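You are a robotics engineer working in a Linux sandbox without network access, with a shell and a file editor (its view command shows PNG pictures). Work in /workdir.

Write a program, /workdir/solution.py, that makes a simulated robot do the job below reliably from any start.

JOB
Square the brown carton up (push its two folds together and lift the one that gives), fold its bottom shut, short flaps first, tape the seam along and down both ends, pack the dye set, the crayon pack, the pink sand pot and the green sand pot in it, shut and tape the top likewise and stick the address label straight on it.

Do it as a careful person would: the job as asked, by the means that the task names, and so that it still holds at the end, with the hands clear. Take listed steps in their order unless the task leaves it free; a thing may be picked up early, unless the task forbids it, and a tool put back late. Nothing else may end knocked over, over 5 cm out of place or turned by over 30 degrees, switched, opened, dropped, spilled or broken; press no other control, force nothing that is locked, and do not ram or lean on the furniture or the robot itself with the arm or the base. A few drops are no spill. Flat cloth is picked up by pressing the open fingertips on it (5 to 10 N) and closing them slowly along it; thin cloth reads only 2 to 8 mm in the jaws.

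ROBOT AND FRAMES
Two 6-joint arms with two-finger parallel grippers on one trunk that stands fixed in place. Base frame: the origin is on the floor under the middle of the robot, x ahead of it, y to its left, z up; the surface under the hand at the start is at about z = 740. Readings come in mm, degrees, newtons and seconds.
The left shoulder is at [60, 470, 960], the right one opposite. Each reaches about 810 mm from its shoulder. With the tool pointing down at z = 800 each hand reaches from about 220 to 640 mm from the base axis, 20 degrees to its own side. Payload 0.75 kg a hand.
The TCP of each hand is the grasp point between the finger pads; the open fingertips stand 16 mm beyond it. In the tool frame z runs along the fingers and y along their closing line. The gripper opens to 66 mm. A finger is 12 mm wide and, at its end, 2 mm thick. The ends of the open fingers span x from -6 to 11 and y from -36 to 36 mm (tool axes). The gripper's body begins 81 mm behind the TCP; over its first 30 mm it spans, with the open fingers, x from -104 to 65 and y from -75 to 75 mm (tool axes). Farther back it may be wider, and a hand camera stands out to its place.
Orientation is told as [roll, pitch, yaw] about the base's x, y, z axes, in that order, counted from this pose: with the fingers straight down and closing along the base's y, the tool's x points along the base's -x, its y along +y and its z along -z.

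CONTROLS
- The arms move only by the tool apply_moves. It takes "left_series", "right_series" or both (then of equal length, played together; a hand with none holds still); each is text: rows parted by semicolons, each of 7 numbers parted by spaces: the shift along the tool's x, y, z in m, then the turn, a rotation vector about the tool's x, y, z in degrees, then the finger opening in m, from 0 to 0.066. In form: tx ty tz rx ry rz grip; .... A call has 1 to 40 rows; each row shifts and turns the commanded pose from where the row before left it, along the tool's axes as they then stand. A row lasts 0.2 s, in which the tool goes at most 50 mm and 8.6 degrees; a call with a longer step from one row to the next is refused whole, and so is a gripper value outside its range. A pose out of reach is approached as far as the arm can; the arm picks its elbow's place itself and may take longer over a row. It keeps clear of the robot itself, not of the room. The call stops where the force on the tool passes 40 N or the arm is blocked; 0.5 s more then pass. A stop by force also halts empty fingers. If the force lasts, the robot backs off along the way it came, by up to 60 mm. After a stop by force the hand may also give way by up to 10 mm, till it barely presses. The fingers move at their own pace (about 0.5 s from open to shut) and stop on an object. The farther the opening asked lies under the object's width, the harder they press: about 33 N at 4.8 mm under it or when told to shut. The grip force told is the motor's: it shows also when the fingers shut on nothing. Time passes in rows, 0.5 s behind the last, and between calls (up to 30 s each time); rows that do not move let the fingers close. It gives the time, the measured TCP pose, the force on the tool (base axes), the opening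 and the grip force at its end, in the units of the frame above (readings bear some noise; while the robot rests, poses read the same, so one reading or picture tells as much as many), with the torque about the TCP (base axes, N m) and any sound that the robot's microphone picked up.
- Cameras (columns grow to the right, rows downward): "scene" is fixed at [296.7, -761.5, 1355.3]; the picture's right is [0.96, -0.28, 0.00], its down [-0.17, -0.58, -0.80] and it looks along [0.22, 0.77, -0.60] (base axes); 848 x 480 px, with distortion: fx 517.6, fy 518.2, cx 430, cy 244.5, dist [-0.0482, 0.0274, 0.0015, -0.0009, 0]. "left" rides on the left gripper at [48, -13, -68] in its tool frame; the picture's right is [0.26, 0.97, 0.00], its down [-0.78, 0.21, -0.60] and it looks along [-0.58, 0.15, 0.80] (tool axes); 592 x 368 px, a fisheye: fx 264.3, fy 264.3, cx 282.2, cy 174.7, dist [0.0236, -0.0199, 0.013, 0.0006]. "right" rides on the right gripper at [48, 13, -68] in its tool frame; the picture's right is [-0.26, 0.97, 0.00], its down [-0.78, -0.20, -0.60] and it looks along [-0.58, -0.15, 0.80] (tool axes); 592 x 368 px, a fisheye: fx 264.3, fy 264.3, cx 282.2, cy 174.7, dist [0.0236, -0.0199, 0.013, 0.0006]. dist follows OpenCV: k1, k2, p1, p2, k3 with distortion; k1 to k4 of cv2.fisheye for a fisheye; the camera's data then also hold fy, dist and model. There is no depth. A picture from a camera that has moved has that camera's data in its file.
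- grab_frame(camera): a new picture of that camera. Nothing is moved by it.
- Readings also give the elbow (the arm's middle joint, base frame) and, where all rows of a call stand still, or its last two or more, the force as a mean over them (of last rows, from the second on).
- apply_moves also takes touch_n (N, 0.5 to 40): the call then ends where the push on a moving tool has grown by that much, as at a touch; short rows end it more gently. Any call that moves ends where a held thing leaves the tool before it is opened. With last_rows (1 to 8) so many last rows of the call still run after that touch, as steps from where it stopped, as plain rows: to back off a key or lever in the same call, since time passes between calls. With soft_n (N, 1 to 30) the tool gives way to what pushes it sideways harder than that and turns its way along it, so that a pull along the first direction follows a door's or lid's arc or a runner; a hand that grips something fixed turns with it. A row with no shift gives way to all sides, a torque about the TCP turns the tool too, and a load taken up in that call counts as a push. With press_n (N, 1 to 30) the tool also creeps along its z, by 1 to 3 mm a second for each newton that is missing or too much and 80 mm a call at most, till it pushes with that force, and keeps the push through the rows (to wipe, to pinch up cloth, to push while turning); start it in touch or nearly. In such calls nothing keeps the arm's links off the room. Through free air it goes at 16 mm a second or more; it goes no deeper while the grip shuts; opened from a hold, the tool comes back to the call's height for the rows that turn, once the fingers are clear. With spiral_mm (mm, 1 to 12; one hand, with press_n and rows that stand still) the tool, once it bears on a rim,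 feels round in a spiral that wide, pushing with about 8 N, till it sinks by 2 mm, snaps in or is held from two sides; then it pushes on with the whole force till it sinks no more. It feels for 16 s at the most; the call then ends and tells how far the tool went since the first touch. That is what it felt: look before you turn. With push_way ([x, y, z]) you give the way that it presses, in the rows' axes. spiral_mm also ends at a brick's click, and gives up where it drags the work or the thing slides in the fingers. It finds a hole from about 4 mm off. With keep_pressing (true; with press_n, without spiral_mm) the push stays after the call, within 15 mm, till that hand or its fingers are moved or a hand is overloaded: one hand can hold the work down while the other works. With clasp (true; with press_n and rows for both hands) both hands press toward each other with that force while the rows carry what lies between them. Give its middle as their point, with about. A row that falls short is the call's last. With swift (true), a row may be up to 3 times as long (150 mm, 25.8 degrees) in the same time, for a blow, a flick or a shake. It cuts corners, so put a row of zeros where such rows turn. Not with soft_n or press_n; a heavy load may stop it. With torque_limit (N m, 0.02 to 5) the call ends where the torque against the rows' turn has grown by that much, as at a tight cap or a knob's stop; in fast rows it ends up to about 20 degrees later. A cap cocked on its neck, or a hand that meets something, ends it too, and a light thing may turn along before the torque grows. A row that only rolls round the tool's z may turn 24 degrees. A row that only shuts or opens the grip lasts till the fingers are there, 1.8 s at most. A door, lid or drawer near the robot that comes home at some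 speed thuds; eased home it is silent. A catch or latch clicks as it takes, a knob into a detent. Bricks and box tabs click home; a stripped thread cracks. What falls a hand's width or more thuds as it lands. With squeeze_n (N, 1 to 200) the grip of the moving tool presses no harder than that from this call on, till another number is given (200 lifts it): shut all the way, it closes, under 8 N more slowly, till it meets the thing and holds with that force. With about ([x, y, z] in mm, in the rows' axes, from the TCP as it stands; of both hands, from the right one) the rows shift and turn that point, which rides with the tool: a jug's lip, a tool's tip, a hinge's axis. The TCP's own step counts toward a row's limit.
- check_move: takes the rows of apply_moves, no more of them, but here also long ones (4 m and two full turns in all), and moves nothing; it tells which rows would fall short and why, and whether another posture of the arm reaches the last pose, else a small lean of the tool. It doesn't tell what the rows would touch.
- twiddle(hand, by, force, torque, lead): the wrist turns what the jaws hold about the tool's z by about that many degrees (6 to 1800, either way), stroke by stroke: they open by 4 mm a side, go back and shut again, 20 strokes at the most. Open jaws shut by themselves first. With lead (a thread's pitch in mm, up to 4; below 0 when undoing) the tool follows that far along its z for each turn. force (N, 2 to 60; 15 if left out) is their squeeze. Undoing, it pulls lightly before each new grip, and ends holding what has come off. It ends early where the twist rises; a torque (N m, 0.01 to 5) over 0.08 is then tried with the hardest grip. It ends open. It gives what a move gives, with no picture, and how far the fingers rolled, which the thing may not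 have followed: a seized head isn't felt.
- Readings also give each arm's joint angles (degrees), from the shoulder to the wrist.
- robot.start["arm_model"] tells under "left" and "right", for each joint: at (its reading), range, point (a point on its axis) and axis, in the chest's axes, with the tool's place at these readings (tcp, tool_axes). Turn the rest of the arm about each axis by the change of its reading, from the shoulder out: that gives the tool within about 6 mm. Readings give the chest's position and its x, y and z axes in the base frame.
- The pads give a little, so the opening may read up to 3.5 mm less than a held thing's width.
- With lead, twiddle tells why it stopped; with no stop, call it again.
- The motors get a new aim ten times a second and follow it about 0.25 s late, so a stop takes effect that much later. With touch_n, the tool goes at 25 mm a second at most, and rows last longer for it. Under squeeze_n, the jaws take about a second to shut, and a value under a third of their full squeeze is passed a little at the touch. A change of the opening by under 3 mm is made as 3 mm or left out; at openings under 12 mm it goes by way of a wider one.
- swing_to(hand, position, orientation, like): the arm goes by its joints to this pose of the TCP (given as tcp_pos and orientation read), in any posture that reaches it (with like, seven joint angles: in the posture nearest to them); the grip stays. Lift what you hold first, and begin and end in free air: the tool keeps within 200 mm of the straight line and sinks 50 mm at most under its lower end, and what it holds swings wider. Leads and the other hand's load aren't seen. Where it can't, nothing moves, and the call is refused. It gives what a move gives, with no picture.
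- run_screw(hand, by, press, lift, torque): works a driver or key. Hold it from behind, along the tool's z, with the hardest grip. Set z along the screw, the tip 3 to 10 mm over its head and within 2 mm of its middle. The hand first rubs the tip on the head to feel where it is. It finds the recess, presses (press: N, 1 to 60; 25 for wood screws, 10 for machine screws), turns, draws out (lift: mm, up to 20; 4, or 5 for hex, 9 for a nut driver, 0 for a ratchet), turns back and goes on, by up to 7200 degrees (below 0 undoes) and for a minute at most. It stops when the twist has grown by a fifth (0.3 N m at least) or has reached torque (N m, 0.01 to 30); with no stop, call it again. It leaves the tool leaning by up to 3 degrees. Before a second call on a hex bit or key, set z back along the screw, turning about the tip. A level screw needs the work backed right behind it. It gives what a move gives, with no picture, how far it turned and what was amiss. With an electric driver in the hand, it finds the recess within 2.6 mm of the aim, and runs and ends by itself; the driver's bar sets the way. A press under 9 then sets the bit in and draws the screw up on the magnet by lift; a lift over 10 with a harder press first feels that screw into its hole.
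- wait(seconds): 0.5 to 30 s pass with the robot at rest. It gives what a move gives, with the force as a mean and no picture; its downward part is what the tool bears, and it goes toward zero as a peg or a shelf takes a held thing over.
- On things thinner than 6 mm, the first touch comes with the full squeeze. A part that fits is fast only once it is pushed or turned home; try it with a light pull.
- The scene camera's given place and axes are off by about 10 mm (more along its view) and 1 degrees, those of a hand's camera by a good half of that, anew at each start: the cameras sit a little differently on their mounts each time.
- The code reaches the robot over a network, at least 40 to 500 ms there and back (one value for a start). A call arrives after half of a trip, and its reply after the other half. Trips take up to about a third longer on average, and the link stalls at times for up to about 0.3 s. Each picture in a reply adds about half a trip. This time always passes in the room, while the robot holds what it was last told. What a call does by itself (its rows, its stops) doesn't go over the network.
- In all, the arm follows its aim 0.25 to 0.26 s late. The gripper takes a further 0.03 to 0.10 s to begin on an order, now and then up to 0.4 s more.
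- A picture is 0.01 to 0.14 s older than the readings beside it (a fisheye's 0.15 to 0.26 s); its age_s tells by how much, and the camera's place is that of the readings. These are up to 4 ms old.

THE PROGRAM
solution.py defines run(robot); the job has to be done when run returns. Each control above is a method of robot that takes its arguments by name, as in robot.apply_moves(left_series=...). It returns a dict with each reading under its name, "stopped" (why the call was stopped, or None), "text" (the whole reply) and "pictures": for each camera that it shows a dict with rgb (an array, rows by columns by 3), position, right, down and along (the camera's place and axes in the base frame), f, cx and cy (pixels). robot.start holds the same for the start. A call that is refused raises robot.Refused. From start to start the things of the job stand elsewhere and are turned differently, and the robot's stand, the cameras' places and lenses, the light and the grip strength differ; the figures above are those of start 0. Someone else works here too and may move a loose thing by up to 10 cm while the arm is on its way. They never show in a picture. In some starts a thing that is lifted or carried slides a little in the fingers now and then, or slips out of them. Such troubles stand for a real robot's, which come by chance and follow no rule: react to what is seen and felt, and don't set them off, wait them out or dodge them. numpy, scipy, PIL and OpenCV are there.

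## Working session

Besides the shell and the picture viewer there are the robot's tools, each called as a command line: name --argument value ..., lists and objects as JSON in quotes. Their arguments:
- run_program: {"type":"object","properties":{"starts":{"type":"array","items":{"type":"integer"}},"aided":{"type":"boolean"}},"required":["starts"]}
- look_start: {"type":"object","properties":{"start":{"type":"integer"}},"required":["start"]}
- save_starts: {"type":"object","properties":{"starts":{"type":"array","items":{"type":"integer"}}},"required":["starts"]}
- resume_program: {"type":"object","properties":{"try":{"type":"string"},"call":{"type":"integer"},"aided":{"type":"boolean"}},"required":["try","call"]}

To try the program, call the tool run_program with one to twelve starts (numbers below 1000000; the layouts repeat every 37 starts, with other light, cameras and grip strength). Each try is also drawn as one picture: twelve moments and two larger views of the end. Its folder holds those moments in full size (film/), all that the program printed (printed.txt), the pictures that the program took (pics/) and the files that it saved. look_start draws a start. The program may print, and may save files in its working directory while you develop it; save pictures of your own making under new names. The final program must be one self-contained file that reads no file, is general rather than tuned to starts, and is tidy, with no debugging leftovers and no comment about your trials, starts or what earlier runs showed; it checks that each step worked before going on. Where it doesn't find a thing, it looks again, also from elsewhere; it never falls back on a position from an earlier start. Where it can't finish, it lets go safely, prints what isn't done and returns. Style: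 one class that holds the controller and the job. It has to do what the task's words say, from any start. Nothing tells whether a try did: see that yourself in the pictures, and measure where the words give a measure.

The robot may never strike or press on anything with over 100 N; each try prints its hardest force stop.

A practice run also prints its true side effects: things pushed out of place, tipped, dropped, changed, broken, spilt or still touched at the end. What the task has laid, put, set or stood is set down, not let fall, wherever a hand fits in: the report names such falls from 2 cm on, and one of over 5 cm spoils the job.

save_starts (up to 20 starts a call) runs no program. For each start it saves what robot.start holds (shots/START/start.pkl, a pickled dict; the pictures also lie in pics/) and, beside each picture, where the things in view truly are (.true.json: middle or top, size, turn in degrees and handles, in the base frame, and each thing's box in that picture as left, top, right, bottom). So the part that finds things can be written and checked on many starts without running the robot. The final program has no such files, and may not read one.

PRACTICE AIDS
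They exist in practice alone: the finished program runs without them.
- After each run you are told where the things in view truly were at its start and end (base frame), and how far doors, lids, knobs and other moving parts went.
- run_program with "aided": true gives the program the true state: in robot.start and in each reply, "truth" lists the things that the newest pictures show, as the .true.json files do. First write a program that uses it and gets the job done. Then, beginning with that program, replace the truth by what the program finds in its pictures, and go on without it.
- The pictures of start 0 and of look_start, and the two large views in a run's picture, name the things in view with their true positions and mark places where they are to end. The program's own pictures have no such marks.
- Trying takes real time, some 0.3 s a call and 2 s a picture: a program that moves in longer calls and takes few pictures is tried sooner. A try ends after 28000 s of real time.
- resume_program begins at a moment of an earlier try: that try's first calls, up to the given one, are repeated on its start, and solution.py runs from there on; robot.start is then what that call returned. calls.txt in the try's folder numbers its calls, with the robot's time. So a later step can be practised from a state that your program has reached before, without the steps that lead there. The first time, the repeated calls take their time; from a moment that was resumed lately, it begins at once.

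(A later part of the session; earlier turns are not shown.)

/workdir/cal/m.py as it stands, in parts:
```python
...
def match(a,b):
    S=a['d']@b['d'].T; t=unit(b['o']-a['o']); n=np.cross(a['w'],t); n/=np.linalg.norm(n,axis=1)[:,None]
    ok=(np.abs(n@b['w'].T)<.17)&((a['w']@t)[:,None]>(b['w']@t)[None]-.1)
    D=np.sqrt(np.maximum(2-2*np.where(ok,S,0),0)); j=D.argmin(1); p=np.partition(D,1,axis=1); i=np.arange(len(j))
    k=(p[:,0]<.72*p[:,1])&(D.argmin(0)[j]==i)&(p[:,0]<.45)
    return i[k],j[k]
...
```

run_program --starts '[0,1,6,7,8,9]' --aided true

```text
start 0: the program ran to its end; ended at 1178 s after 528 calls; force stops 1, the hardest at 44 N; side effects: none; picture: runs/082_start0/film.png
truly, at the start (base frame, mm): brown carton middle [464.0, -141.0, 742.0], turned -104.0 degrees; dye set middle [428.0, 112.0, 756.0], turned 67.0 degrees; brown carton inside top [423.0, -131.0, 818.0], turned -104.0 degrees; crayon pack middle [457.0, 285.0, 751.0], turned -161.0 degrees; sand pot middle [350.0, 237.0, 759.0], turned 131.0 degrees; sand pot middle [535.0, 89.0, 759.0], turned -62.0 degrees; address label middle [578.0, 244.0, 815.0], turned -103.0 degrees; label feeder middle [603.0, 237.0, 777.0], turned -103.0 degrees; brown carton left bottom flap middle [392.0, -87.0, 748.0], turned to 0.0 degrees (shut 90.0, open 0.0); brown carton front bottom flap middle [380.0, -121.0, 742.0], turned to 0.0 degrees (shut 90.0, open 0.0); brown carton back bottom flap middle [344.0, -266.0, 751.0], turned to 0.0 degrees (shut 90.0, open 0.0); brown carton left wall middle [472.0, -107.0, 748.0], turned to 2.0 degrees (shut 90.0, open 0.0); brown carton right bottom flap middle [340.0, -301.0, 744.0], turned to -0.0 degrees (shut 90.0, open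 0.0); brown carton back wall middle [428.0, -287.0, 751.0], turned to 178.0 degrees (shut 90.0, open 0.0); brown carton right wall middle [420.0, -321.0, 744.0], turned to 2.0 degrees (shut 90.0, open 0.0); brown carton left top flap middle [552.0, -127.0, 748.0], turned to 0.0 degrees (shut 90.0, open 0.0)
truly, at the end (base frame, mm): brown carton middle [453.0, 9.0, 790.0], turned -79.0 degrees; brown carton inside top [377.0, -5.0, 748.0], turned -79.0 degrees; address label middle [346.0, -22.0, 840.0], turned -170.0 degrees; brown carton back top flap middle [341.0, -18.0, 838.0], turned to 90.4 degrees (shut 90.0, open 0.0); brown carton front top flap middle [415.0, 2.0, 838.0], turned to 90.3 degrees (shut 90.0, open 0.0); brown carton back wall middle [303.0, -25.0, 790.0], turned to 92.6 degrees (shut 90.0, open 0.0); brown carton right top flap middle [390.0, -81.0, 831.0], turned to 94.2 degrees (shut 90.0, open 0.0); brown carton left wall middle [357.0, 102.0, 790.0], turned to 87.4 degrees (shut 90.0, open 0.0); brown carton right wall middle [398.0, -118.0, 790.0], turned to 87.4 degrees (shut 90.0, open 0.0); label feeder middle [603.0, 237.0, 777.0], turned -103.0 degrees
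truly, parts that move: brown carton left bottom flap turns from 90 (shut) to 0 (open) degrees: 0 at the start, 0 to 153.9 on the way, 89.7 at the end; brown carton front bottom flap turns from 90 (shut) to 0 (open) degrees: 0 at the start, -1.5 to 90.4 on the way, 90 at the end; brown carton back bottom flap turns from 90 (shut) to 0 (open) degrees: 0 at the start, -11.2 to 90.5 on the way, 90.2 at the end; brown carton left wall turns from 90 (shut) to 0 (open) degrees: 2 at the start, 2 to 103.5 on the way, 87.4 at the end; brown carton right bottom flap turns from 90 (shut) to 0 (open) degrees: -0 at the start, -0 to 155.6 on the way, 90.9 at the end; brown carton back wall turns from 90 (shut) to 0 (open) degrees: 178 at the start, 76.5 to 178 on the way, 92.6 at the end; brown carton right wall turns from 90 (shut) to 0 (open) degrees: 2 at the start, 2 to 103.5 on the way, 87.4 at the end; brown carton left top flap turns from 90 (shut) to 0 (open) degrees: 0 at the start, -1.8 to 147.6 on the way, 90.8 at the end

start 1: the program ran to its end; ended at 542 s after 271 calls; force stops 2, the hardest at 53 N; side effects: party gun is still touched; picture: runs/082_start1/film.png
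truly, at the start (base frame, mm): brown carton middle [412.0, -152.0, 742.0], turned -95.0 degrees; dye set middle [480.0, 259.0, 756.0], turned 137.0 degrees; brown carton inside top [370.0, -149.0, 818.0], turned -95.0 degrees; crayon pack middle [339.0, 110.0, 751.0], turned -112.0 degrees; sand pot middle [483.0, 127.0, 759.0], turned 9.0 degrees; sand pot middle [347.0, 278.0, 759.0], turned 121.0 degrees; address label middle [601.0, 114.0, 815.0], turned -89.0 degrees; brown carton back wall middle [400.0, -302.0, 751.0], turned to 178.0 degrees (shut 90.0, open 0.0); brown carton left wall middle [415.0, -117.0, 748.0], turned to 2.0 degrees (shut 90.0, open 0.0); brown carton front top flap middle [498.0, -159.0, 742.0], turned to 0.0 degrees (shut 90.0, open 0.0); brown carton front bottom flap middle [326.0, -145.0, 742.0], turned to 0.0 degrees (shut 90.0, open 0.0); brown carton left top flap middle [497.0, -124.0, 748.0], turned to 0.0 degrees (shut 90.0, open 0.0); brown carton back top flap middle [486.0, -309.0, 751.0], turned to 0.0 degrees (shut 90.0, open 0.0); brown carton left bottom flap middle [333.0, -111.0, 748.0], turned to 0.0 degrees (shut 90.0, open 0.0); brown carton back bottom flap middle [314.0, -295.0, 751.0], turned to 0.0 degrees (shut 90.0, open 0.0); leaflet middle [760.0, -188.0, 873.0], turned -81.0 degrees
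truly, at the end (base frame, mm): brown carton middle [455.0, -10.0, 864.0], turned 100.0 degrees; dye set middle [480.0, 259.0, 756.0], turned 137.0 degrees; brown carton inside top [380.0, -23.0, 906.0], turned 100.0 degrees; crayon pack middle [586.0, 372.0, 751.0], turned -11.0 degrees; sand pot middle [282.0, 317.0, 759.0], turned -55.0 degrees; sand pot middle [383.0, 375.0, 759.0], turned -74.0 degrees; address label middle [601.0, 114.0, 815.0], turned -89.0 degrees; brown carton right bottom flap middle [365.0, 53.0, 905.0], turned to 94.7 degrees (shut 90.0, open 0.0); brown carton right wall middle [359.0, 90.0, 864.0], turned to 87.4 degrees (shut 90.0, open 0.0); red tape gun middle [448.0, -547.0, 772.0], turned 10.0 degrees; brown carton back bottom flap middle [340.0, -23.0, 912.0], turned to 90.4 degrees (shut 90.0, open 0.0); brown carton front bottom flap middle [418.0, -16.0, 912.0], turned to 90.4 degrees (shut 90.0, open 0.0); brown carton back wall middle [303.0, -30.0, 864.0], turned to 92.6 degrees (shut 90.0, open 0.0); brown carton right top flap middle [360.0, 90.0, 782.0], turned to 1.2 degrees (shut 90.0, open 0.0); brown carton back top flap middle [303.0, -30.0, 778.0], turned to -0.2 degrees (shut 90.0, open 0.0); label feeder middle [627.0, 115.0, 777.0], turned -89.0 degrees
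truly, parts that move: brown carton back wall turns from 90 (shut) to 0 (open) degrees: 178 at the start, 77.1 to 178 on the way, 92.6 at the end; brown carton left wall turns from 90 (shut) to 0 (open) degrees: 2 at the start, 2 to 102.9 on the way, 87.4 at the end; brown carton front top flap turns from 90 (shut) to 0 (open) degrees: 0 at the start, 0 to 3.6 on the way, 2.3 at the end; brown carton front bottom flap turns from 90 (shut) to 0 (open) degrees: 0 at the start, -1.5 to 90.4 on the way, 90.4 at the end; brown carton left top flap turns from 90 (shut) to 0 (open) degrees: 0 at the start, -2 to 0 on the way, -1.3 at the end; brown carton back top flap turns from 90 (shut) to 0 (open) degrees: 0 at the start, -1.1 to 3.2 on the way, -0.2 at the end; brown carton left bottom flap turns from 90 (shut) to 0 (open) degrees: 0 at the start, 0 to 156.6 on the way, 94.6 at the end; brown carton back bottom flap turns from 90 (shut) to 0 (open) degrees: 0 at the start, -9.9 to 90.5 on the way, 90.4 at the end

start 6: the program ran to its end; ended at 836 s after 348 calls; force stops 3, the hardest at 46 N; side effects: none; picture: runs/082_start6/film.png
truly, at the start (base frame, mm): brown carton middle [478.0, -139.0, 742.0], turned -80.0 degrees; dye set middle [471.0, 307.0, 756.0], turned 132.0 degrees; brown carton inside top [437.0, -146.0, 818.0], turned -80.0 degrees; crayon pack middle [353.0, 101.0, 751.0], turned 8.0 degrees; sand pot middle [354.0, 189.0, 759.0], turned -13.0 degrees; sand pot middle [494.0, 72.0, 759.0], turned -82.0 degrees; address label middle [642.0, 158.0, 815.0], turned -104.0 degrees; brown carton left bottom flap middle [391.0, -118.0, 748.0], turned to 0.0 degrees (shut 90.0, open 0.0); brown carton front bottom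 flap middle [393.0, -154.0, 742.0], turned to 0.0 degrees (shut 90.0, open 0.0); brown carton left wall middle [472.0, -104.0, 748.0], turned to 2.0 degrees (shut 90.0, open 0.0); brown carton back bottom flap middle [419.0, -301.0, 751.0], turned to 0.0 degrees (shut 90.0, open 0.0); brown carton left top flap middle [553.0, -90.0, 748.0], turned to 0.0 degrees (shut 90.0, open 0.0); brown carton front top flap middle [563.0, -124.0, 742.0], turned to 0.0 degrees (shut 90.0, open 0.0); brown carton back wall middle [504.0, -286.0, 751.0], turned to 178.0 degrees (shut 90.0, open 0.0); brown carton right bottom flap middle [429.0, -335.0, 744.0], turned to -0.0 degrees (shut 90.0, open 0.0); brown carton right wall middle [511.0, -321.0, 744.0], turned to 2.0 degrees (shut 90.0, open 0.0)
truly, at the end (base frame, mm): brown carton middle [425.0, -15.0, 742.0], turned 91.0 degrees; dye set middle [471.0, 307.0, 756.0], turned 132.0 degrees; crayon pack middle [595.0, 379.0, 751.0], turned -8.0 degrees; sand pot middle [374.0, 381.0, 759.0], turned 151.0 degrees; sand pot middle [593.0, 277.0, 759.0], turned -112.0 degrees; address label middle [642.0, 158.0, 815.0], turned -104.0 degrees; brown carton left wall middle [427.0, -124.0, 819.0], turned to 87.4 degrees (shut 90.0, open 0.0); brown carton left top flap middle [345.0, -125.0, 819.0], turned to 0.5 degrees (shut 90.0, open 0.0); label feeder middle [667.0, 152.0, 777.0], turned -104.0 degrees; brown carton back wall middle [425.0, -9.0, 895.0], turned to 92.6 degrees (shut 90.0, open 0.0); red tape gun middle [490.0, -547.0, 769.0], turned 11.0 degrees; brown carton back top flap middle [338.0, -11.0, 895.0], turned to 0.6 degrees (shut 90.0, open 0.0); brown carton back bottom flap middle [473.0, -8.0, 857.0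], turned to 90.4 degrees (shut 90.0, open 0.0); brown carton front bottom flap middle [473.0, -14.0, 780.0], turned to 90.4 degrees (shut 90.0, open 0.0); brown carton right top flap middle [340.0, 97.0, 818.0], turned to 1.5 degrees (shut 90.0, open 0.0); brown carton front top flap middle [339.0, -17.0, 742.0], turned to 0.9 degrees (shut 90.0, open 0.0)
truly, parts that move: brown carton left bottom flap turns from 90 (shut) to 0 (open) degrees: 0 at the start, -0.1 to 155 on the way, 93.7 at the end; brown carton front bottom flap turns from 90 (shut) to 0 (open) degrees: 0 at the start, -1.7 to 90.5 on the way, 90.4 at the end; brown carton left wall turns from 90 (shut) to 0 (open) degrees: 2 at the start, 2 to 103.3 on the way, 87.4 at the end; brown carton back bottom flap turns from 90 (shut) to 0 (open) degrees: 0 at the start, -15 to 90.5 on the way, 90.4 at the end; brown carton left top flap turns from 90 (shut) to 0 (open) degrees: 0 at the start, -4.7 to 0.5 on the way, 0.5 at the end; brown carton front top flap turns from 90 (shut) to 0 (open) degrees: 0 at the start, -0.4 to 9.8 on the way, 0.9 at the end; brown carton back wall turns from 90 (shut) to 0 (open) degrees: 178 at the start, 76.7 to 178 on the way, 92.6 at the end; brown carton right bottom flap turns from 90 (shut) to 0 (open) degrees: -0 at the start, -0 to 155.4 on the way, 93.1 at the end

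start 7: the program ran to its end; ended at 139 s after 74 calls; force stops 1, the hardest at 41 N; side effects: none; picture: runs/082_start7/film.png
truly, at the start (base frame, mm): brown carton middle [365.0, 30.0, 742.0], turned -54.0 degrees; dye set middle [311.0, 353.0, 756.0], turned -177.0 degrees; brown carton inside top [331.0, 5.0, 818.0], turned -54.0 degrees; crayon pack middle [444.0, 246.0, 751.0], turned -174.0 degrees; sand pot middle [318.0, 256.0, 759.0], turned 157.0 degrees; sand pot middle [479.0, 351.0, 759.0], turned -52.0 degrees; address label middle [563.0, 171.0, 815.0], turned -92.0 degrees; brown carton left bottom flap middle [277.0, 10.0, 748.0], turned to 0.0 degrees (shut 90.0, open 0.0); brown carton front bottom flap middle [295.0, -20.0, 742.0], turned to 0.0 degrees (shut 90.0, open 0.0); brown carton left wall middle [345.0, 58.0, 748.0], turned to 2.0 degrees (shut 90.0, open 0.0); brown carton back bottom flap middle [382.0, -142.0, 751.0], turned to 0.0 degrees (shut 90.0, open 0.0); label feeder middle [589.0, 170.0, 777.0], turned -92.0 degrees; brown carton back wall middle [452.0, -92.0, 751.0], turned to 178.0 degrees (shut 90.0, open 0.0); brown carton left top flap middle [412.0, 106.0, 748.0], turned to 0.0 degrees (shut 90.0, open 0.0); brown carton right bottom flap middle [406.0, -169.0, 744.0], turned to -0.0 degrees (shut 90.0, open 0.0); brown carton front top flap middle [435.0, 80.0, 742.0], turned to 0.0 degrees (shut 90.0, open 0.0)
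truly, at the end (base frame, mm): dye set middle [311.0, 353.0, 756.0], turned -177.0 degrees; brown carton inside top [331.0, 5.0, 818.0], turned -54.0 degrees; crayon pack middle [535.0, 258.0, 751.0], turned -172.0 degrees; sand pot middle [371.0, 443.0, 759.0], turned -28.0 degrees; sand pot middle [479.0, 351.0, 759.0], turned -52.0 degrees; address label middle [563.0, 171.0, 815.0], turned -92.0 degrees; label feeder middle [589.0, 170.0, 777.0], turned -92.0 degrees; brown carton left top flap middle [412.0, 106.0, 748.0], turned to 0.0 degrees (shut 90.0, open 0.0); brown carton front top flap middle [435.0, 80.0, 742.0], turned to 0.0 degrees (shut 90.0, open 0.0); red tape gun middle [444.0, -446.0, 769.0], turned 10.0 degrees; brown carton left wall middle [345.0, 58.0, 748.0], turned to 2.0 degrees (shut 90.0, open 0.0); brown carton right bottom flap middle [406.0, -169.0, 744.0], turned to -0.0 degrees (shut 90.0, open 0.0); brown carton back bottom flap middle [382.0, -142.0, 751.0], turned to 0.0 degrees (shut 90.0, open 0.0); brown carton back top flap middle [522.0, -42.0, 751.0], turned to 0.0 degrees (shut 90.0, open 0.0); brown carton right wall middle [473.0, -121.0, 744.0], turned to 2.0 degrees (shut 90.0, open 0.0); brown carton back wall middle [452.0, -92.0, 751.0], turned to 178.0 degrees (shut 90.0, open 0.0)
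truly, parts that move: brown carton left bottom flap turns from 90 (shut) to 0 (open) degrees: 0 at the start, 0 to 0 on the way, 0 at the end; brown carton front bottom flap turns from 90 (shut) to 0 (open) degrees: 0 at the start, 0 to 0 on the way, 0 at the end; brown carton left wall turns from 90 (shut) to 0 (open) degrees: 2 at the start, 2 to 2 on the way, 2 at the end; brown carton back bottom flap turns from 90 (shut) to 0 (open) degrees: 0 at the start, 0 to 0 on the way, 0 at the end; brown carton back wall turns from 90 (shut) to 0 (open) degrees: 178 at the start, 178 to 178 on the way, 178 at the end; brown carton left top flap turns from 90 (shut) to 0 (open) degrees: 0 at the start, 0 to 0 on the way, 0 at the end; brown carton right bottom flap turns from 90 (shut) to 0 (open) degrees: -0 at the start, -0 to -0 on the way, -0 at the end; brown carton front top flap turns from 90 (shut) to 0 (open) degrees: 0 at the start, 0 to 0 on the way, 0 at the end

start 8: the program ran to its end; ended at 684 s after 328 calls; force stops 0; side effects: none; picture: runs/082_start8/film.png
truly, at the start (base frame, mm): brown carton middle [410.0, -125.0, 742.0], turned -90.0 degrees; dye set middle [307.0, 108.0, 756.0], turned -90.0 degrees; brown carton inside top [368.0, -125.0, 818.0], turned -90.0 degrees; crayon pack middle [401.0, 52.0, 751.0], turned 14.0 degrees; sand pot middle [334.0, 235.0, 759.0], turned 51.0 degrees; sand pot middle [442.0, 179.0, 759.0], turned -70.0 degrees; address label middle [555.0, 140.0, 815.0], turned -90.0 degrees; brown carton left bottom flap middle [328.0, -90.0, 748.0], turned to 0.0 degrees (shut 90.0, open 0.0); brown carton front bottom flap middle [324.0, -125.0, 742.0], turned to 0.0 degrees (shut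 90.0, open 0.0); brown carton left wall middle [410.0, -90.0, 748.0], turned to 2.0 degrees (shut 90.0, open 0.0); brown carton back bottom flap middle [324.0, -275.0, 751.0], turned to 0.0 degrees (shut 90.0, open 0.0); brown carton back wall middle [410.0, -275.0, 751.0], turned to 178.0 degrees (shut 90.0, open 0.0); brown carton left top flap middle [492.0, -90.0, 748.0], turned to 0.0 degrees (shut 90.0, open 0.0); brown carton right bottom flap middle [328.0, -310.0, 744.0], turned to -0.0 degrees (shut 90.0, open 0.0); brown carton front top flap middle [496.0, -125.0, 742.0], turned to 0.0 degrees (shut 90.0, open 0.0); label feeder middle [581.0, 140.0, 777.0], turned -90.0 degrees
truly, at the end (base frame, mm): brown carton middle [295.0, 6.0, 790.0], turned 99.0 degrees; dye set middle [521.0, 323.0, 756.0], turned -18.0 degrees; crayon pack middle [390.0, 356.0, 751.0], turned 30.0 degrees; sand pot middle [277.0, 321.0, 759.0], turned 88.0 degrees; sand pot middle [418.0, 282.0, 759.0], turned -108.0 degrees; address label middle [555.0, 140.0, 815.0], turned -90.0 degrees; brown carton right top flap middle [354.0, 131.0, 872.0], turned to 0.9 degrees (shut 90.0, open 0.0); brown carton left top flap middle [387.0, -90.0, 872.0], turned to -0.7 degrees (shut 90.0, open 0.0); brown carton right wall middle [354.0, 132.0, 790.0], turned to 87.4 degrees (shut 90.0, open 0.0); brown carton left wall middle [387.0, -90.0, 790.0], turned to 87.4 degrees (shut 90.0, open 0.0); brown carton back top flap middle [446.0, 36.0, 876.0], turned to -0.6 degrees (shut 90.0, open 0.0); label feeder middle [581.0, 140.0, 777.0], turned -90.0 degrees; brown carton right bottom flap middle [361.0, 94.0, 747.0], turned to 92.8 degrees (shut 90.0, open 0.0); brown carton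 front top flap middle [296.0, 6.0, 876.0], turned to 1.0 degrees (shut 90.0, open 0.0); brown carton back wall middle [446.0, 36.0, 790.0], turned to 92.6 degrees (shut 90.0, open 0.0); red tape gun middle [472.0, -607.0, 769.0], turned 5.0 degrees
truly, parts that move: brown carton left bottom flap turns from 90 (shut) to 0 (open) degrees: 0 at the start, 0 to 156.6 on the way, 92.9 at the end; brown carton front bottom flap turns from 90 (shut) to 0 (open) degrees: 0 at the start, -1.6 to 90.4 on the way, 90.4 at the end; brown carton left wall turns from 90 (shut) to 0 (open) degrees: 2 at the start, 2 to 104.4 on the way, 87.4 at the end; brown carton back bottom flap turns from 90 (shut) to 0 (open) degrees: 0 at the start, -12.2 to 90.5 on the way, 90.4 at the end; brown carton back wall turns from 90 (shut) to 0 (open) degrees: 178 at the start, 75.6 to 178 on the way, 92.6 at the end; brown carton left top flap turns from 90 (shut) to 0 (open) degrees: 0 at the start, -4.9 to 0 on the way, -0.7 at the end; brown carton right bottom flap turns from 90 (shut) to 0 (open) degrees: -0 at the start, -0 to 155.3 on the way, 92.8 at the end; brown carton front top flap turns from 90 (shut) to 0 (open) degrees: 0 at the start, -0.7 to 10.8 on the way, 1 at the end

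start 9: the program ran to its end; ended at 96 s after 56 calls; force stops 1, the hardest at 57 N; side effects: none; picture: runs/082_start9/film.png
truly, at the start (base frame, mm): brown carton middle [437.0, -64.0, 742.0], turned -93.0 degrees; dye set middle [321.0, 134.0, 756.0], turned 102.0 degrees; brown carton inside top [395.0, -62.0, 818.0], turned -93.0 degrees; crayon pack middle [460.0, 193.0, 751.0], turned 107.0 degrees; sand pot middle [335.0, 304.0, 759.0], turned -78.0 degrees; sand pot middle [422.0, 339.0, 759.0], turned -13.0 degrees; address label middle [611.0, 151.0, 815.0], turned -103.0 degrees; brown carton left bottom flap middle [356.0, -25.0, 748.0], turned to 0.0 degrees (shut 90.0, open 0.0); brown carton front bottom flap middle [351.0, -60.0, 742.0], turned to 0.0 degrees (shut 90.0, open 0.0); brown carton left wall middle [439.0, -29.0, 748.0], turned to 2.0 degrees (shut 90.0, open 0.0); brown carton back bottom flap middle [343.0, -209.0, 751.0], turned to 0.0 degrees (shut 90.0, open 0.0); brown carton left top flap middle [521.0, -33.0, 748.0], turned to 0.0 degrees (shut 90.0, open 0.0); brown carton back wall middle [429.0, -214.0, 751.0], turned to 178.0 degrees (shut 90.0, open 0.0); brown carton front top flap middle [523.0, -69.0, 742.0], turned to 0.0 degrees (shut 90.0, open 0.0); brown carton right bottom flap middle [345.0, -245.0, 744.0], turned to -0.0 degrees (shut 90.0, open 0.0); brown carton right wall middle [427.0, -249.0, 744.0], turned to 2.0 degrees (shut 90.0, open 0.0)
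truly, at the end (base frame, mm): brown carton middle [437.0, -64.0, 742.0], turned -93.0 degrees; dye set middle [543.0, 443.0, 756.0], turned 178.0 degrees; brown carton inside top [395.0, -62.0, 818.0], turned -93.0 degrees; crayon pack middle [531.0, 169.0, 751.0], turned 108.0 degrees; sand pot middle [422.0, 339.0, 759.0], turned -13.0 degrees; address label middle [611.0, 151.0, 815.0], turned -103.0 degrees; brown carton right wall middle [427.0, -249.0, 744.0], turned to 2.0 degrees (shut 90.0, open 0.0); brown carton right bottom flap middle [345.0, -245.0, 744.0], turned to -0.0 degrees (shut 90.0, open 0.0); brown carton back wall middle [429.0, -214.0, 751.0], turned to 178.0 degrees (shut 90.0, open 0.0); brown carton back bottom flap middle [343.0, -209.0, 751.0], turned to 0.0 degrees (shut 90.0, open 0.0); red tape gun middle [444.0, -496.0, 769.0], turned 10.0 degrees; brown carton right top flap middle [510.0, -253.0, 744.0], turned to -0.0 degrees (shut 90.0, open 0.0); brown carton back top flap middle [515.0, -218.0, 751.0], turned to 0.0 degrees (shut 90.0, open 0.0); label feeder middle [637.0, 145.0, 777.0], turned -103.0 degrees; brown carton front bottom flap middle [351.0, -60.0, 742.0], turned to 0.0 degrees (shut 90.0, open 0.0); brown carton front top flap middle [523.0, -69.0, 742.0], turned to 0.0 degrees (shut 90.0, open 0.0)
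truly, parts that move: brown carton left bottom flap turns from 90 (shut) to 0 (open) degrees: 0 at the start, 0 to 0 on the way, 0 at the end; brown carton front bottom flap turns from 90 (shut) to 0 (open) degrees: 0 at the start, 0 to 0 on the way, 0 at the end; brown carton left wall turns from 90 (shut) to 0 (open) degrees: 2 at the start, 2 to 2 on the way, 2 at the end; brown carton back bottom flap turns from 90 (shut) to 0 (open) degrees: 0 at the start, 0 to 0 on the way, 0 at the end; brown carton left top flap turns from 90 (shut) to 0 (open) degrees: 0 at the start, 0 to 0 on the way, 0 at the end; brown carton back wall turns from 90 (shut) to 0 (open) degrees: 178 at the start, 178 to 178 on the way, 178 at the end; brown carton front top flap turns from 90 (shut) to 0 (open) degrees: 0 at the start, 0 to 0 on the way, 0 at the end; brown carton right bottom flap turns from 90 (shut) to 0 (open) degrees: -0 at the start, -0 to -0 on the way, -0 at the end
```

```bash
cd /workdir && ./sm 082 3 "STEP [3-9]|TROUBLE|NOT SEEN|USED|END"
```

```text
== 082_start0
STEP 3 folding the bottom call 115 wall 450 cpu 10
STEP 4 taping the bottom call 159 wall 709 cpu 11
   USED
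   USED
STEP 5 packing call 261 wall 1280 cpu 13
TROUBLE 322 stopped in row 6 (left hand): the force on the tool passed its limit at 44 N (the readings are from after the  {}
STEP 6 folding the top call 350 wall 1652 cpu 16
STEP 7 taping the top call 392 wall 2024 cpu 17
   USED
STEP 8 the label call 502 wall 2750 cpu 20
END call 528
[527|1176] press:1204 r 339,31,845 e -2,1,4 g44 F20  
[528|1177] stick_label:1217 r 337,33,902 e -4,3,1 g44 F4  
END call 528
== 082_start1
STEP 3 folding the bottom call 118 wall 464 cpu 11
STEP 4 taping the bottom call 162 wall 716 cpu 12
   USED
   USED
TROUBLE 266 stopped in row 7 (right hand): the force on the tool passed its limit at 41 N (the readings are from after the {'red tape gun': ([453.0, -548.0, 773.0], 10.0,
[269|540] put_gun:919 r 426,-564,769 e -4,1,-5 g22 F2  roller 582,122,-117 RO 169,-39,31 
[270|542] put_gun:920 r 422,-564,747 e -0,2,12 g22 F5 stopped in row 7 (right hand): the force on the tool passed its limit at 53 N (the readings are from after the stop); the commande roller 581,117,-131 RO 170,-38,34 
FAIL RuntimeError('stopped in row 7 (right hand): the force on the tool passed its limit at 53 N (the readings are from after the stop); the commanded pose is now the measured one') ['job:3', 'go_on:87', '<lambda>:1341', 'tape:102
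== 082_start6
STEP 3 folding the bottom call 127 wall 555 cpu 11
STEP 4 taping the bottom call 171 wall 834 cpu 12
   USED
STEP 5 packing call 278 wall 1487 cpu 15
TROUBLE 305 stopped in row 7 (left hand): the force on the tool passed its limit at 42 N (the readings are from after the  {}
TROUBLE 322 stopped in row 7 (left hand): the force on the tool passed its limit at 46 N (the readings are from after the  {}
TROUBLE 339 stopped in row 7 (left hand): the force on the tool passed its limit at 42 N (the readings are from after the  {}
[346|832] transfer:1113 l 619,379,750 e 2,1,1 g62 F4  
[347|835] transfer:1114 l 618,378,944 e 1,-1,1 g62 F4  
FAIL RuntimeError("the crayon pack isn't in the carton") ['job:3', 'go_on:87', 'fill:1333', 'check:52', 'check:1223']
== 082_start7
TROUBLE 35 the crayon pack isn't in the fingers {}
TROUBLE 48 the crayon pack isn't in the fingers {}
TROUBLE 70 stopped in row 7 (left hand): the force on the tool passed its limit at 41 N (the readings are from after the  {}
[73|138] transfer:1114 l 522,261,878 e -0,1,-2 g61 F4  
PARKED crayon pack [534.5 273. ] [542.2 262.4]
FAIL RuntimeError('no hand gets at the crayon pack') ['job:3', 'go_on:87', 'make_room:1304', 'park:82', 'park:1120']
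== 082_start8
STEP 3 folding the bottom call 131 wall 515 cpu 13
STEP 4 taping the bottom call 175 wall 776 cpu 13
   USED
TROUBLE 272 stopped in row 8 (right hand): the held thing left the tool; the commanded pose is now the measured one {'red tape gun': ([472.0, -607.0, 769.0], 5.0, 0)}
STEP 5 packing call 276 wall 1363 cpu 16
TROUBLE 304 the crayon pack isn't in the fingers {}
TROUBLE 314 the crayon pack isn't in the fingers {}
TROUBLE 324 the crayon pack isn't in the fingers {}
[326|681] transfer:1113 l 432,356,825 e 12,-13,16 g62 F3  
[327|683] transfer:1114 l 426,363,960 e 6,-7,17 g62 F4  
FAIL RuntimeError("the crayon pack isn't in the carton") ['job:3', 'go_on:87', 'fill:1333', 'check:52', 'check:1223']
== 082_start9
TROUBLE 39 stopped in row 5 (left hand): the force on the tool passed its limit at 57 N (the readings are from after the  {}
[55|95] transfer:1114 l 551,442,881 e 1,2,1 g62 F3  
PARKED dye set [327. 134.] [550. 440.]
FAIL RuntimeError('no hand gets at the crayon pack') ['job:3', 'go_on:87', 'make_room:1304', 'park:82', 'park:1120']
```

View /workdir/runs/082_start0/film.png

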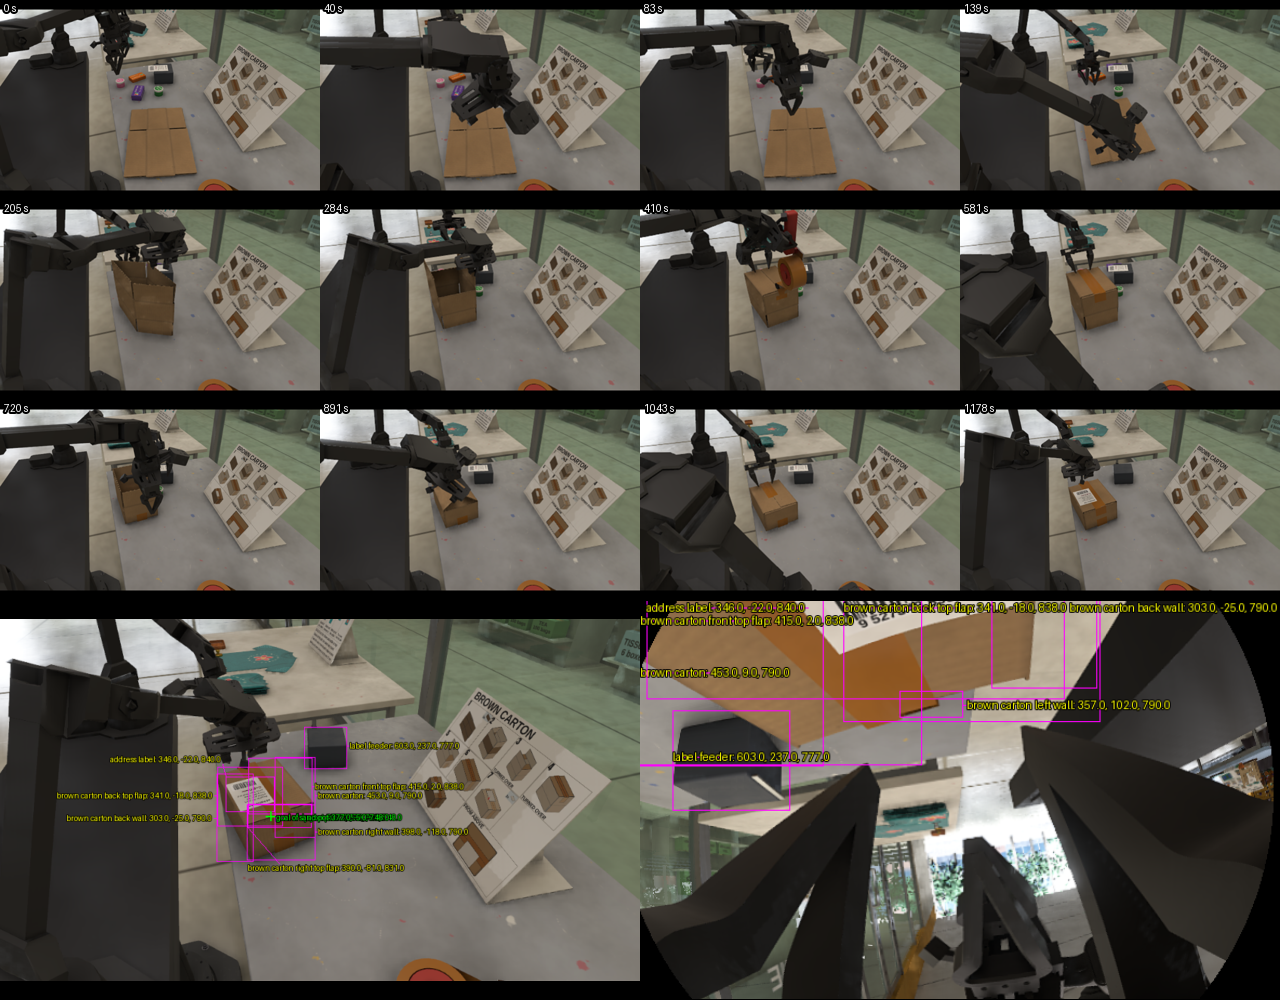

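```bash
cd /workdir && for x in "7 20 74" "9 18 56"; do set -- $x; echo "=== $1"; awk -v a=$2 -v b=$3 '{ if (match($0,/^\[[0-9]+/)) {n=substr($0,2,RLENGTH-1)+0}; if (n>=a && n<=b) print }' runs/082_start$1/log.txt | cut -c1-150 | grep -v "hover:\|^\[.*fly"; done
```

```text
=== 7
   SEEN crayon pack [ 442.5  244.5 -174.5] err [-1.5 -1.5 -0.5] 0.84
[33|61] transfer:1100 l 441,246,748 e -1,1,-0 g66 F1  
[34|62] transfer:1102 l 441,245,748 e -2,1,-1 g0 F2  
[35|64] transfer:1103 l 443,243,809 e 1,-1,1 g0 F3  
TROUBLE 35 the crayon pack isn't in the fingers {}
[37|67] transfer:1113 l 443,244,810 e 1,-1,2 g62 F1  
[38|69] transfer:1114 l 443,243,880 e 1,-1,0 g62 F5  
PARKED crayon pack [443.5 245.5] [442.5 244.5]
   SEEN crayon pack [ 541.  273. -174.] err [ 5. -3. -1.] 0.61
   SEEN crayon pack [ 534.5  273.  -174. ] err [-1.5 -3.  -1. ] 0.83
[45|82] transfer:1100 l 541,282,761 e 7,9,12 g64 F24  
[46|83] ease_off:415 l 541,283,761 e 7,10,10 g65 F8  
[47|84] transfer:1102 l 538,275,761 e 3,2,10 g0 F5  
[48|86] transfer:1103 l 535,273,809 e 0,-0,0 g0 F3  
TROUBLE 48 the crayon pack isn't in the fingers {}
[50|89] transfer:1113 l 535,271,811 e 1,-2,3 g62 F5  
[51|90] transfer:1114 l 535,271,881 e 0,-2,1 g62 F3  
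PARKED crayon pack [442.5 244.5] [534.5 273. ]
   SEEN pink sand pot [318. 255. -10.] err [ 0. -1.  0.] 0.54
[55|102] transfer:1100 l 316,255,758 e -2,0,-1 g66 F2  
[56|103] transfer:1102 l 315,255,757 e -3,-0,-2 g48 F3  
[57|105] transfer:1103 l 318,254,818 e -0,-1,-1 g48 F4  
[58|106] bring:1092 l 319,254,879 e 1,-1,-1 g48 F4  
[59|113] bring:1092 l 380,439,880 e 0,-1,0 g48 F6  
[60|114] bring:1094 l 379,440,789 e -1,-0,-0 g48 F2  
[61|116] bring:1095 l 379,440,759 e -1,0,-0 g48 F2  
[62|118] transfer:1113 l 379,440,759 e -1,-0,-0 g62 F3  
[63|120] transfer:1114 l 382,440,882 e 2,-0,2 g62 F4  
PARKED pink sand pot [316.5 256. ] [380. 440.]
   SEEN crayon pack [ 533.5  254.  -174. ] err [-1.5 -4.  -2. ] 0.82
   SEEN crayon pack [ 533.5  254.5 -173. ] err [-1.5 -3.5 -1. ] 0.77
[70|134] transfer:1100 l 522,260,767 e 9,8,19 g61 F2 stopped in row 7 (left hand): the force on the tool passed its limit at 41 N (the readings are fr
TROUBLE 70 stopped in row 7 (left hand): the force on the tool passed its limit at 41 N (the readings are from after the  {}
[72|136] transfer:1113 l 522,260,767 e -1,0,-0 g61 F3  
[73|138] transfer:1114 l 522,261,878 e -0,1,-2 g61 F4  
PARKED crayon pack [534.5 273. ] [542.2 262.4]
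FAIL RuntimeError('no hand gets at the crayon pack') ['job:3', 'go_on:87', 'make_room:1304', 'park:82', 'park:1120']
=== 9
   SEEN crayon pack [522. 172. -73.] err [-9.  3. -1.] 0.79
   SEEN crayon pack [537. 167. -72.] err [ 6. -2.  0.] 0.81
   SEEN crayon pack [537.  168.5 -72. ] err [ 6.  -0.5  0. ] 0.80
[39|67] transfer:1100 l 542,168,814 e 5,-1,66 g63 F2 stopped in row 5 (left hand): the force on the tool passed its limit at 57 N (the readings are fr
TROUBLE 39 stopped in row 5 (left hand): the force on the tool passed its limit at 57 N (the readings are from after the  {}
[41|69] transfer:1113 l 542,168,815 e 0,-0,0 g62 F6  
[42|70] transfer:1114 l 542,170,878 e 0,2,-2 g62 F4  
PARKED crayon pack [466.5 192. ] [541.8 167.7]
   SEEN dye set [327.5 134.5 -78.5] err [ 6.5  0.5 -0.5] 0.73
[47|79] transfer:1100 l 328,134,755 e 1,-0,-0 g66 F3  
[48|81] transfer:1102 l 328,134,753 e 0,-0,-2 g49 F6  
[49|83] transfer:1103 l 329,134,814 e 2,-0,-1 g49 F5  
[50|84] bring:1092 l 330,136,879 e 2,1,-1 g49 F6  
[51|88] bring:1092 l 549,442,879 e -1,2,-1 g49 F6  
[52|90] bring:1094 l 548,441,783 e -2,1,-2 g49 F1  
[53|92] bring:1095 l 550,441,758 e -0,1,3 g49 F12  
[54|93] transfer:1113 l 549,441,754 e -1,1,-1 g62 F3  
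[55|95] transfer:1114 l 551,442,881 e 1,2,1 g62 F3  
PARKED dye set [327. 134.] [550. 440.]
FAIL RuntimeError('no hand gets at the crayon pack') ['job:3', 'go_on:87', 'make_room:1304', 'park:82', 'park:1120']
```

```bash
cd /workdir && cat > lg2 <<'EOF'
#!/bin/bash
# lg2 RUN_startN first last [width]
awk -v a=$2 -v b=$3 '{ if (match($0,/^\[[0-9]+/)) {n=substr($0,2,RLENGTH-1)+0}; if (n>=a && n<=b) print }' /workdir/runs/$1/log.txt | cut -c1-${4:-150}
EOF
chmod +x lg2; echo ==6; ./lg2 082_start6 278 308; echo ==8; ./lg2 082_start8 276 314
```

```text
==6
[278|676] tape:1025 l 364,67,976 e 0,2,0 g66 F4   | 376,-10,864 y100 t90 bbf90 fbf90 lbf94 lw87 rbf95
STEP 5 packing call 278 wall 1487 cpu 15
[279|677] find_carton:687 l 366,66,981 e 2,0,5 g66 F4 r 461,-572,978 e 1,-1,4 g46 F4  
[280|681] find_carton:687 l 329,176,1013 e 3,-1,-1 g66 F7 r 326,-203,1017 e 0,0,3 g66 F5  
   CARTON bottom guess [376.  -13.5 -81. ] seen [377.  -10.  -80.5  18. ] err [ 0.5  0.  -0.5] share 0.88 376,-10,864 y100 t90 bbf90 fbf90 lbf94 lw87 
[283|684] turn_over:1038 l 328,176,1013 e 2,-1,-1 g66 F5 r 326,-203,1018 e 0,1,4 g66 F3  
[284|689] turn_over:1038 l 352,148,900 e 2,1,-0 g66 F4 r 401,-167,902 e -2,-1,2 g66 F3  
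[285|691] turn_over:1039 l 359,116,850 e 3,-1,0 g66 F4 r 398,-137,850 e -0,-0,0 g66 F5  
[286|692] turn_over:1040 l 355,116,849 e -1,-1,-1 g66 F6  
[287|694] turn_over:1041 l 361,106,849 e 3,2,-1 g66 F14 r 398,-126,850 e 2,-2,-0 g66 F13   | 376,-12,864 y102 t90 bbf90 fbf90 lbf94 lw87 rbf95
[288|697] turn_over:1042 l 355,103,923 e -2,-1,-2 g66 F7 r 393,-122,926 e -3,2,1 g66 F6   | 374,-10,914 y102 t90 bbf90 fbf90 lbf94 lw87 rbf95
[289|706] turn_over:1044 l 357,104,922 e -1,0,-3 g66 F6 r 391,-122,924 e -5,2,-1 g66 F6   | 372,-10,935 y96 t90 bbf90 fbf90 lbf94 lw87 rbf95
[290|709] turn_over:1046 l 360,132,825 e 3,-1,9 g66 F10 r 400,-93,828 e 5,1,12 g66 F9   | 388,20,820 y99 t1 bbf90 fbf90 lbf94 lw87 rbf95
[291|712] turn_over:1047 l 351,157,804 e -2,1,-3 g66 F7 r 397,-117,806 e -2,-0,-0 g66 F7   | 388,22,818 y99 t0 bbf90 fbf90 lbf94 lw87 rbf95
[292|714] turn_over:1048 l 347,191,929 e -0,-0,-1 g66 F5 r 407,-153,931 e 3,-1,1 g66 F3  
[293|716] find_carton:687 l 349,192,974 e 2,1,1 g66 F4 r 406,-154,974 e 1,-2,1 g66 F3  
[294|719] find_carton:687 l 329,211,1013 e 3,1,0 g66 F5 r 325,-172,1015 e -1,-2,2 g66 F5  
   CARTON open guess [375.8  19.7 -80.5] seen [347.8  14.7 -81.8   0. ] err [-40.7  -7.3  -0.8] share 0.86 388,22,818 y99 t0 bbf90 fbf90 lbf94 lw87 rb
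[297|722] hover:672 l 329,210,1014 e 4,1,1 g66 F2 r 325,-173,1014 e -1,-2,1 g66 F6  
[298|726] hover:672 l 621,376,812 e 3,1,-2 g66 F3 r 399,-330,1001 e -1,-0,1 g66 F4  
   SEEN crayon pack [590.  380.5 -11.5] err [-5.   5.5 -0.5] 0.75
[300|729] transfer:1100 l 619,376,745 e 1,1,-3 g66 F6  
[301|732] transfer:1102 l 621,376,746 e 3,1,-3 g51 F5  
[302|733] transfer:1103 l 620,376,806 e 3,1,-3 g51 F4  
[303|735] bring:1092 l 621,376,938 e 3,1,-5 g51 F5  
[304|740] bring:1092 l 398,-20,941 e 1,0,-2 g51 F8  
[305|742] bring:1094 l 411,-35,907 e 14,-15,118 g51 F3 stopped in row 7 (left hand): the force on the tool passed its limit at 42 N (the readings are 
TROUBLE 305 stopped in row 7 (left hand): the force on the tool passed its limit at 42 N (the readings are from after the  {}
[307|745] bring:1092 l 409,-34,939 e -2,1,-4 g51 F3   | 400,12,818 y96 t0 bbf90 fbf90 lbf94 lw87 rbf93
==8
[276|596] tape:1025 l 371,64,1007 e 8,-1,31 g66 F4   | 376,-10,864 y102 t90 bbf90 fbf90 lbf95 lw87 rbf95
STEP 5 packing call 276 wall 1363 cpu 16
[277|597] find_carton:687 l 373,62,1013 e 9,-3,37 g66 F3 r 417,-575,974 e -1,-1,0 g46 F3  
[279|601] find_carton:687 l 333,173,1037 e 4,-3,23 g66 F6 r 328,-204,1014 e -0,-0,1 g66 F5  
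   CARTON bottom guess [378.5 -13.5 -79.5] seen [381.5 -14.  -79.2   0. ] err [ 5.5 -4.  -1.2] share 0.89 376,-10,864 y102 t90 bbf90 fbf90 lbf95 lw87 
[282|603] turn_over:1038 l 332,174,1037 e 4,-3,23 g66 F5 r 329,-204,1015 e 0,-0,1 g66 F4  
[283|608] turn_over:1038 l 361,134,924 e 9,-8,24 g66 F4 r 411,-169,901 e -0,1,1 g66 F2  
[284|610] turn_over:1039 l 371,100,879 e 13,-12,29 g66 F5 r 405,-140,850 e -0,0,0 g66 F5   | 376,-15,864 y102 t90 bbf90 fbf90 lbf95 lw87 rbf95
[285|611] turn_over:1040 l 358,109,855 e 0,-3,5 g66 F2  
[286|612] turn_over:1040 l 361,110,855 e 3,-2,5 g66 F3  
[287|613] turn_over:1040 l 358,111,852 e 1,-1,2 g66 F2  
[288|615] turn_over:1041 l 368,101,855 e 8,2,5 g66 F17 r 407,-131,849 e 3,-3,-1 g66 F16   | 378,-12,864 y104 t90 bbf90 fbf90 lbf95 lw87 rbf95
[289|618] turn_over:1042 l 361,98,931 e 1,-2,6 g66 F9 r 402,-128,923 e -2,-0,-2 g66 F9   | 376,-12,916 y104 t90 bbf90 fbf90 lbf95 lw87 rbf95
[290|626] turn_over:1044 l 360,96,928 e -0,-3,3 g66 F7 r 403,-128,923 e 0,-1,-2 g66 F8   | 376,-12,938 y98 t91 bbf90 fbf90 lbf95 lw87 rbf95
[291|629] turn_over:1046 l 358,131,820 e 4,-3,5 g66 F12 r 400,-96,816 e 2,-2,0 g66 F11   | 370,20,790 y98 t90 bbf90 fbf90 lbf93 lw87 rbf93
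[292|632] turn_over:1047 l 350,151,811 e -0,-5,4 g66 F7 r 401,-116,806 e -1,1,-1 g66 F7   | 370,21,790 y99 t90 bbf90 fbf90 lbf93 lw87 rbf93
[293|634] turn_over:1048 l 347,190,932 e 4,0,2 g66 F4 r 409,-151,930 e 1,0,0 g66 F3  
[294|635] find_carton:687 l 351,186,997 e 7,-4,24 g66 F3 r 408,-151,974 e -0,-0,1 g66 F5  
[295|638] find_carton:687 l 331,206,1035 e 5,-4,22 g66 F5 r 326,-171,1014 e -0,-0,1 g66 F7  
   CARTON open guess [375.8  19.7 -79.2] seen [376.8  19.7 -82.2   0. ] err [ 6.3 -1.3 -1.2] share 0.87 370,21,790 y99 t90 bbf90 fbf90 lbf93 lw87 rbf9
[298|640] hover:672 l 330,206,1035 e 4,-4,22 g66 F4 r 326,-171,1014 e -0,-0,1 g66 F6  
[299|645] hover:672 l 420,360,829 e 11,-14,16 g66 F4 r 400,-330,1000 e -0,-0,0 g66 F6  
   SEEN crayon pack [ 388.   363.5 -149. ] err [10.   0.5 -1. ] 0.75
[301|647] transfer:1100 l 428,361,768 e 16,-17,20 g66 F17  
[302|648] ease_off:415 l 428,361,769 e 16,-17,18 g66 F1  
[303|650] transfer:1102 l 429,360,770 e 17,-18,19 g0 F4  
[304|652] transfer:1103 l 424,363,824 e 12,-15,15 g0 F4  
TROUBLE 304 the crayon pack isn't in the fingers {}
[306|653] transfer:1113 l 424,363,825 e 12,-15,16 g62 F3  
[307|655] transfer:1114 l 419,371,959 e 7,-7,16 g62 F5  
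[308|656] hover:672 l 418,372,965 e 6,-6,15 g62 F5 r 401,-330,1001 e 1,-0,1 g66 F3  
[309|659] hover:672 l 423,364,830 e 11,-14,16 g66 F2 r 401,-330,1001 e 1,-0,1 g66 F2  
   SEEN crayon pack [ 388.5  360.  -149. ] err [ 6.5 -2.   0. ] 0.81
[311|661] transfer:1100 l 428,357,768 e 15,-17,20 g66 F15  
[312|662] ease_off:415 l 428,357,769 e 16,-18,18 g66 F2  
[313|664] transfer:1102 l 427,357,769 e 15,-18,18 g0 F3  
[314|666] transfer:1103 l 424,359,824 e 11,-16,16 g0 F4  
TROUBLE 314 the crayon pack isn't in the fingers {}
```

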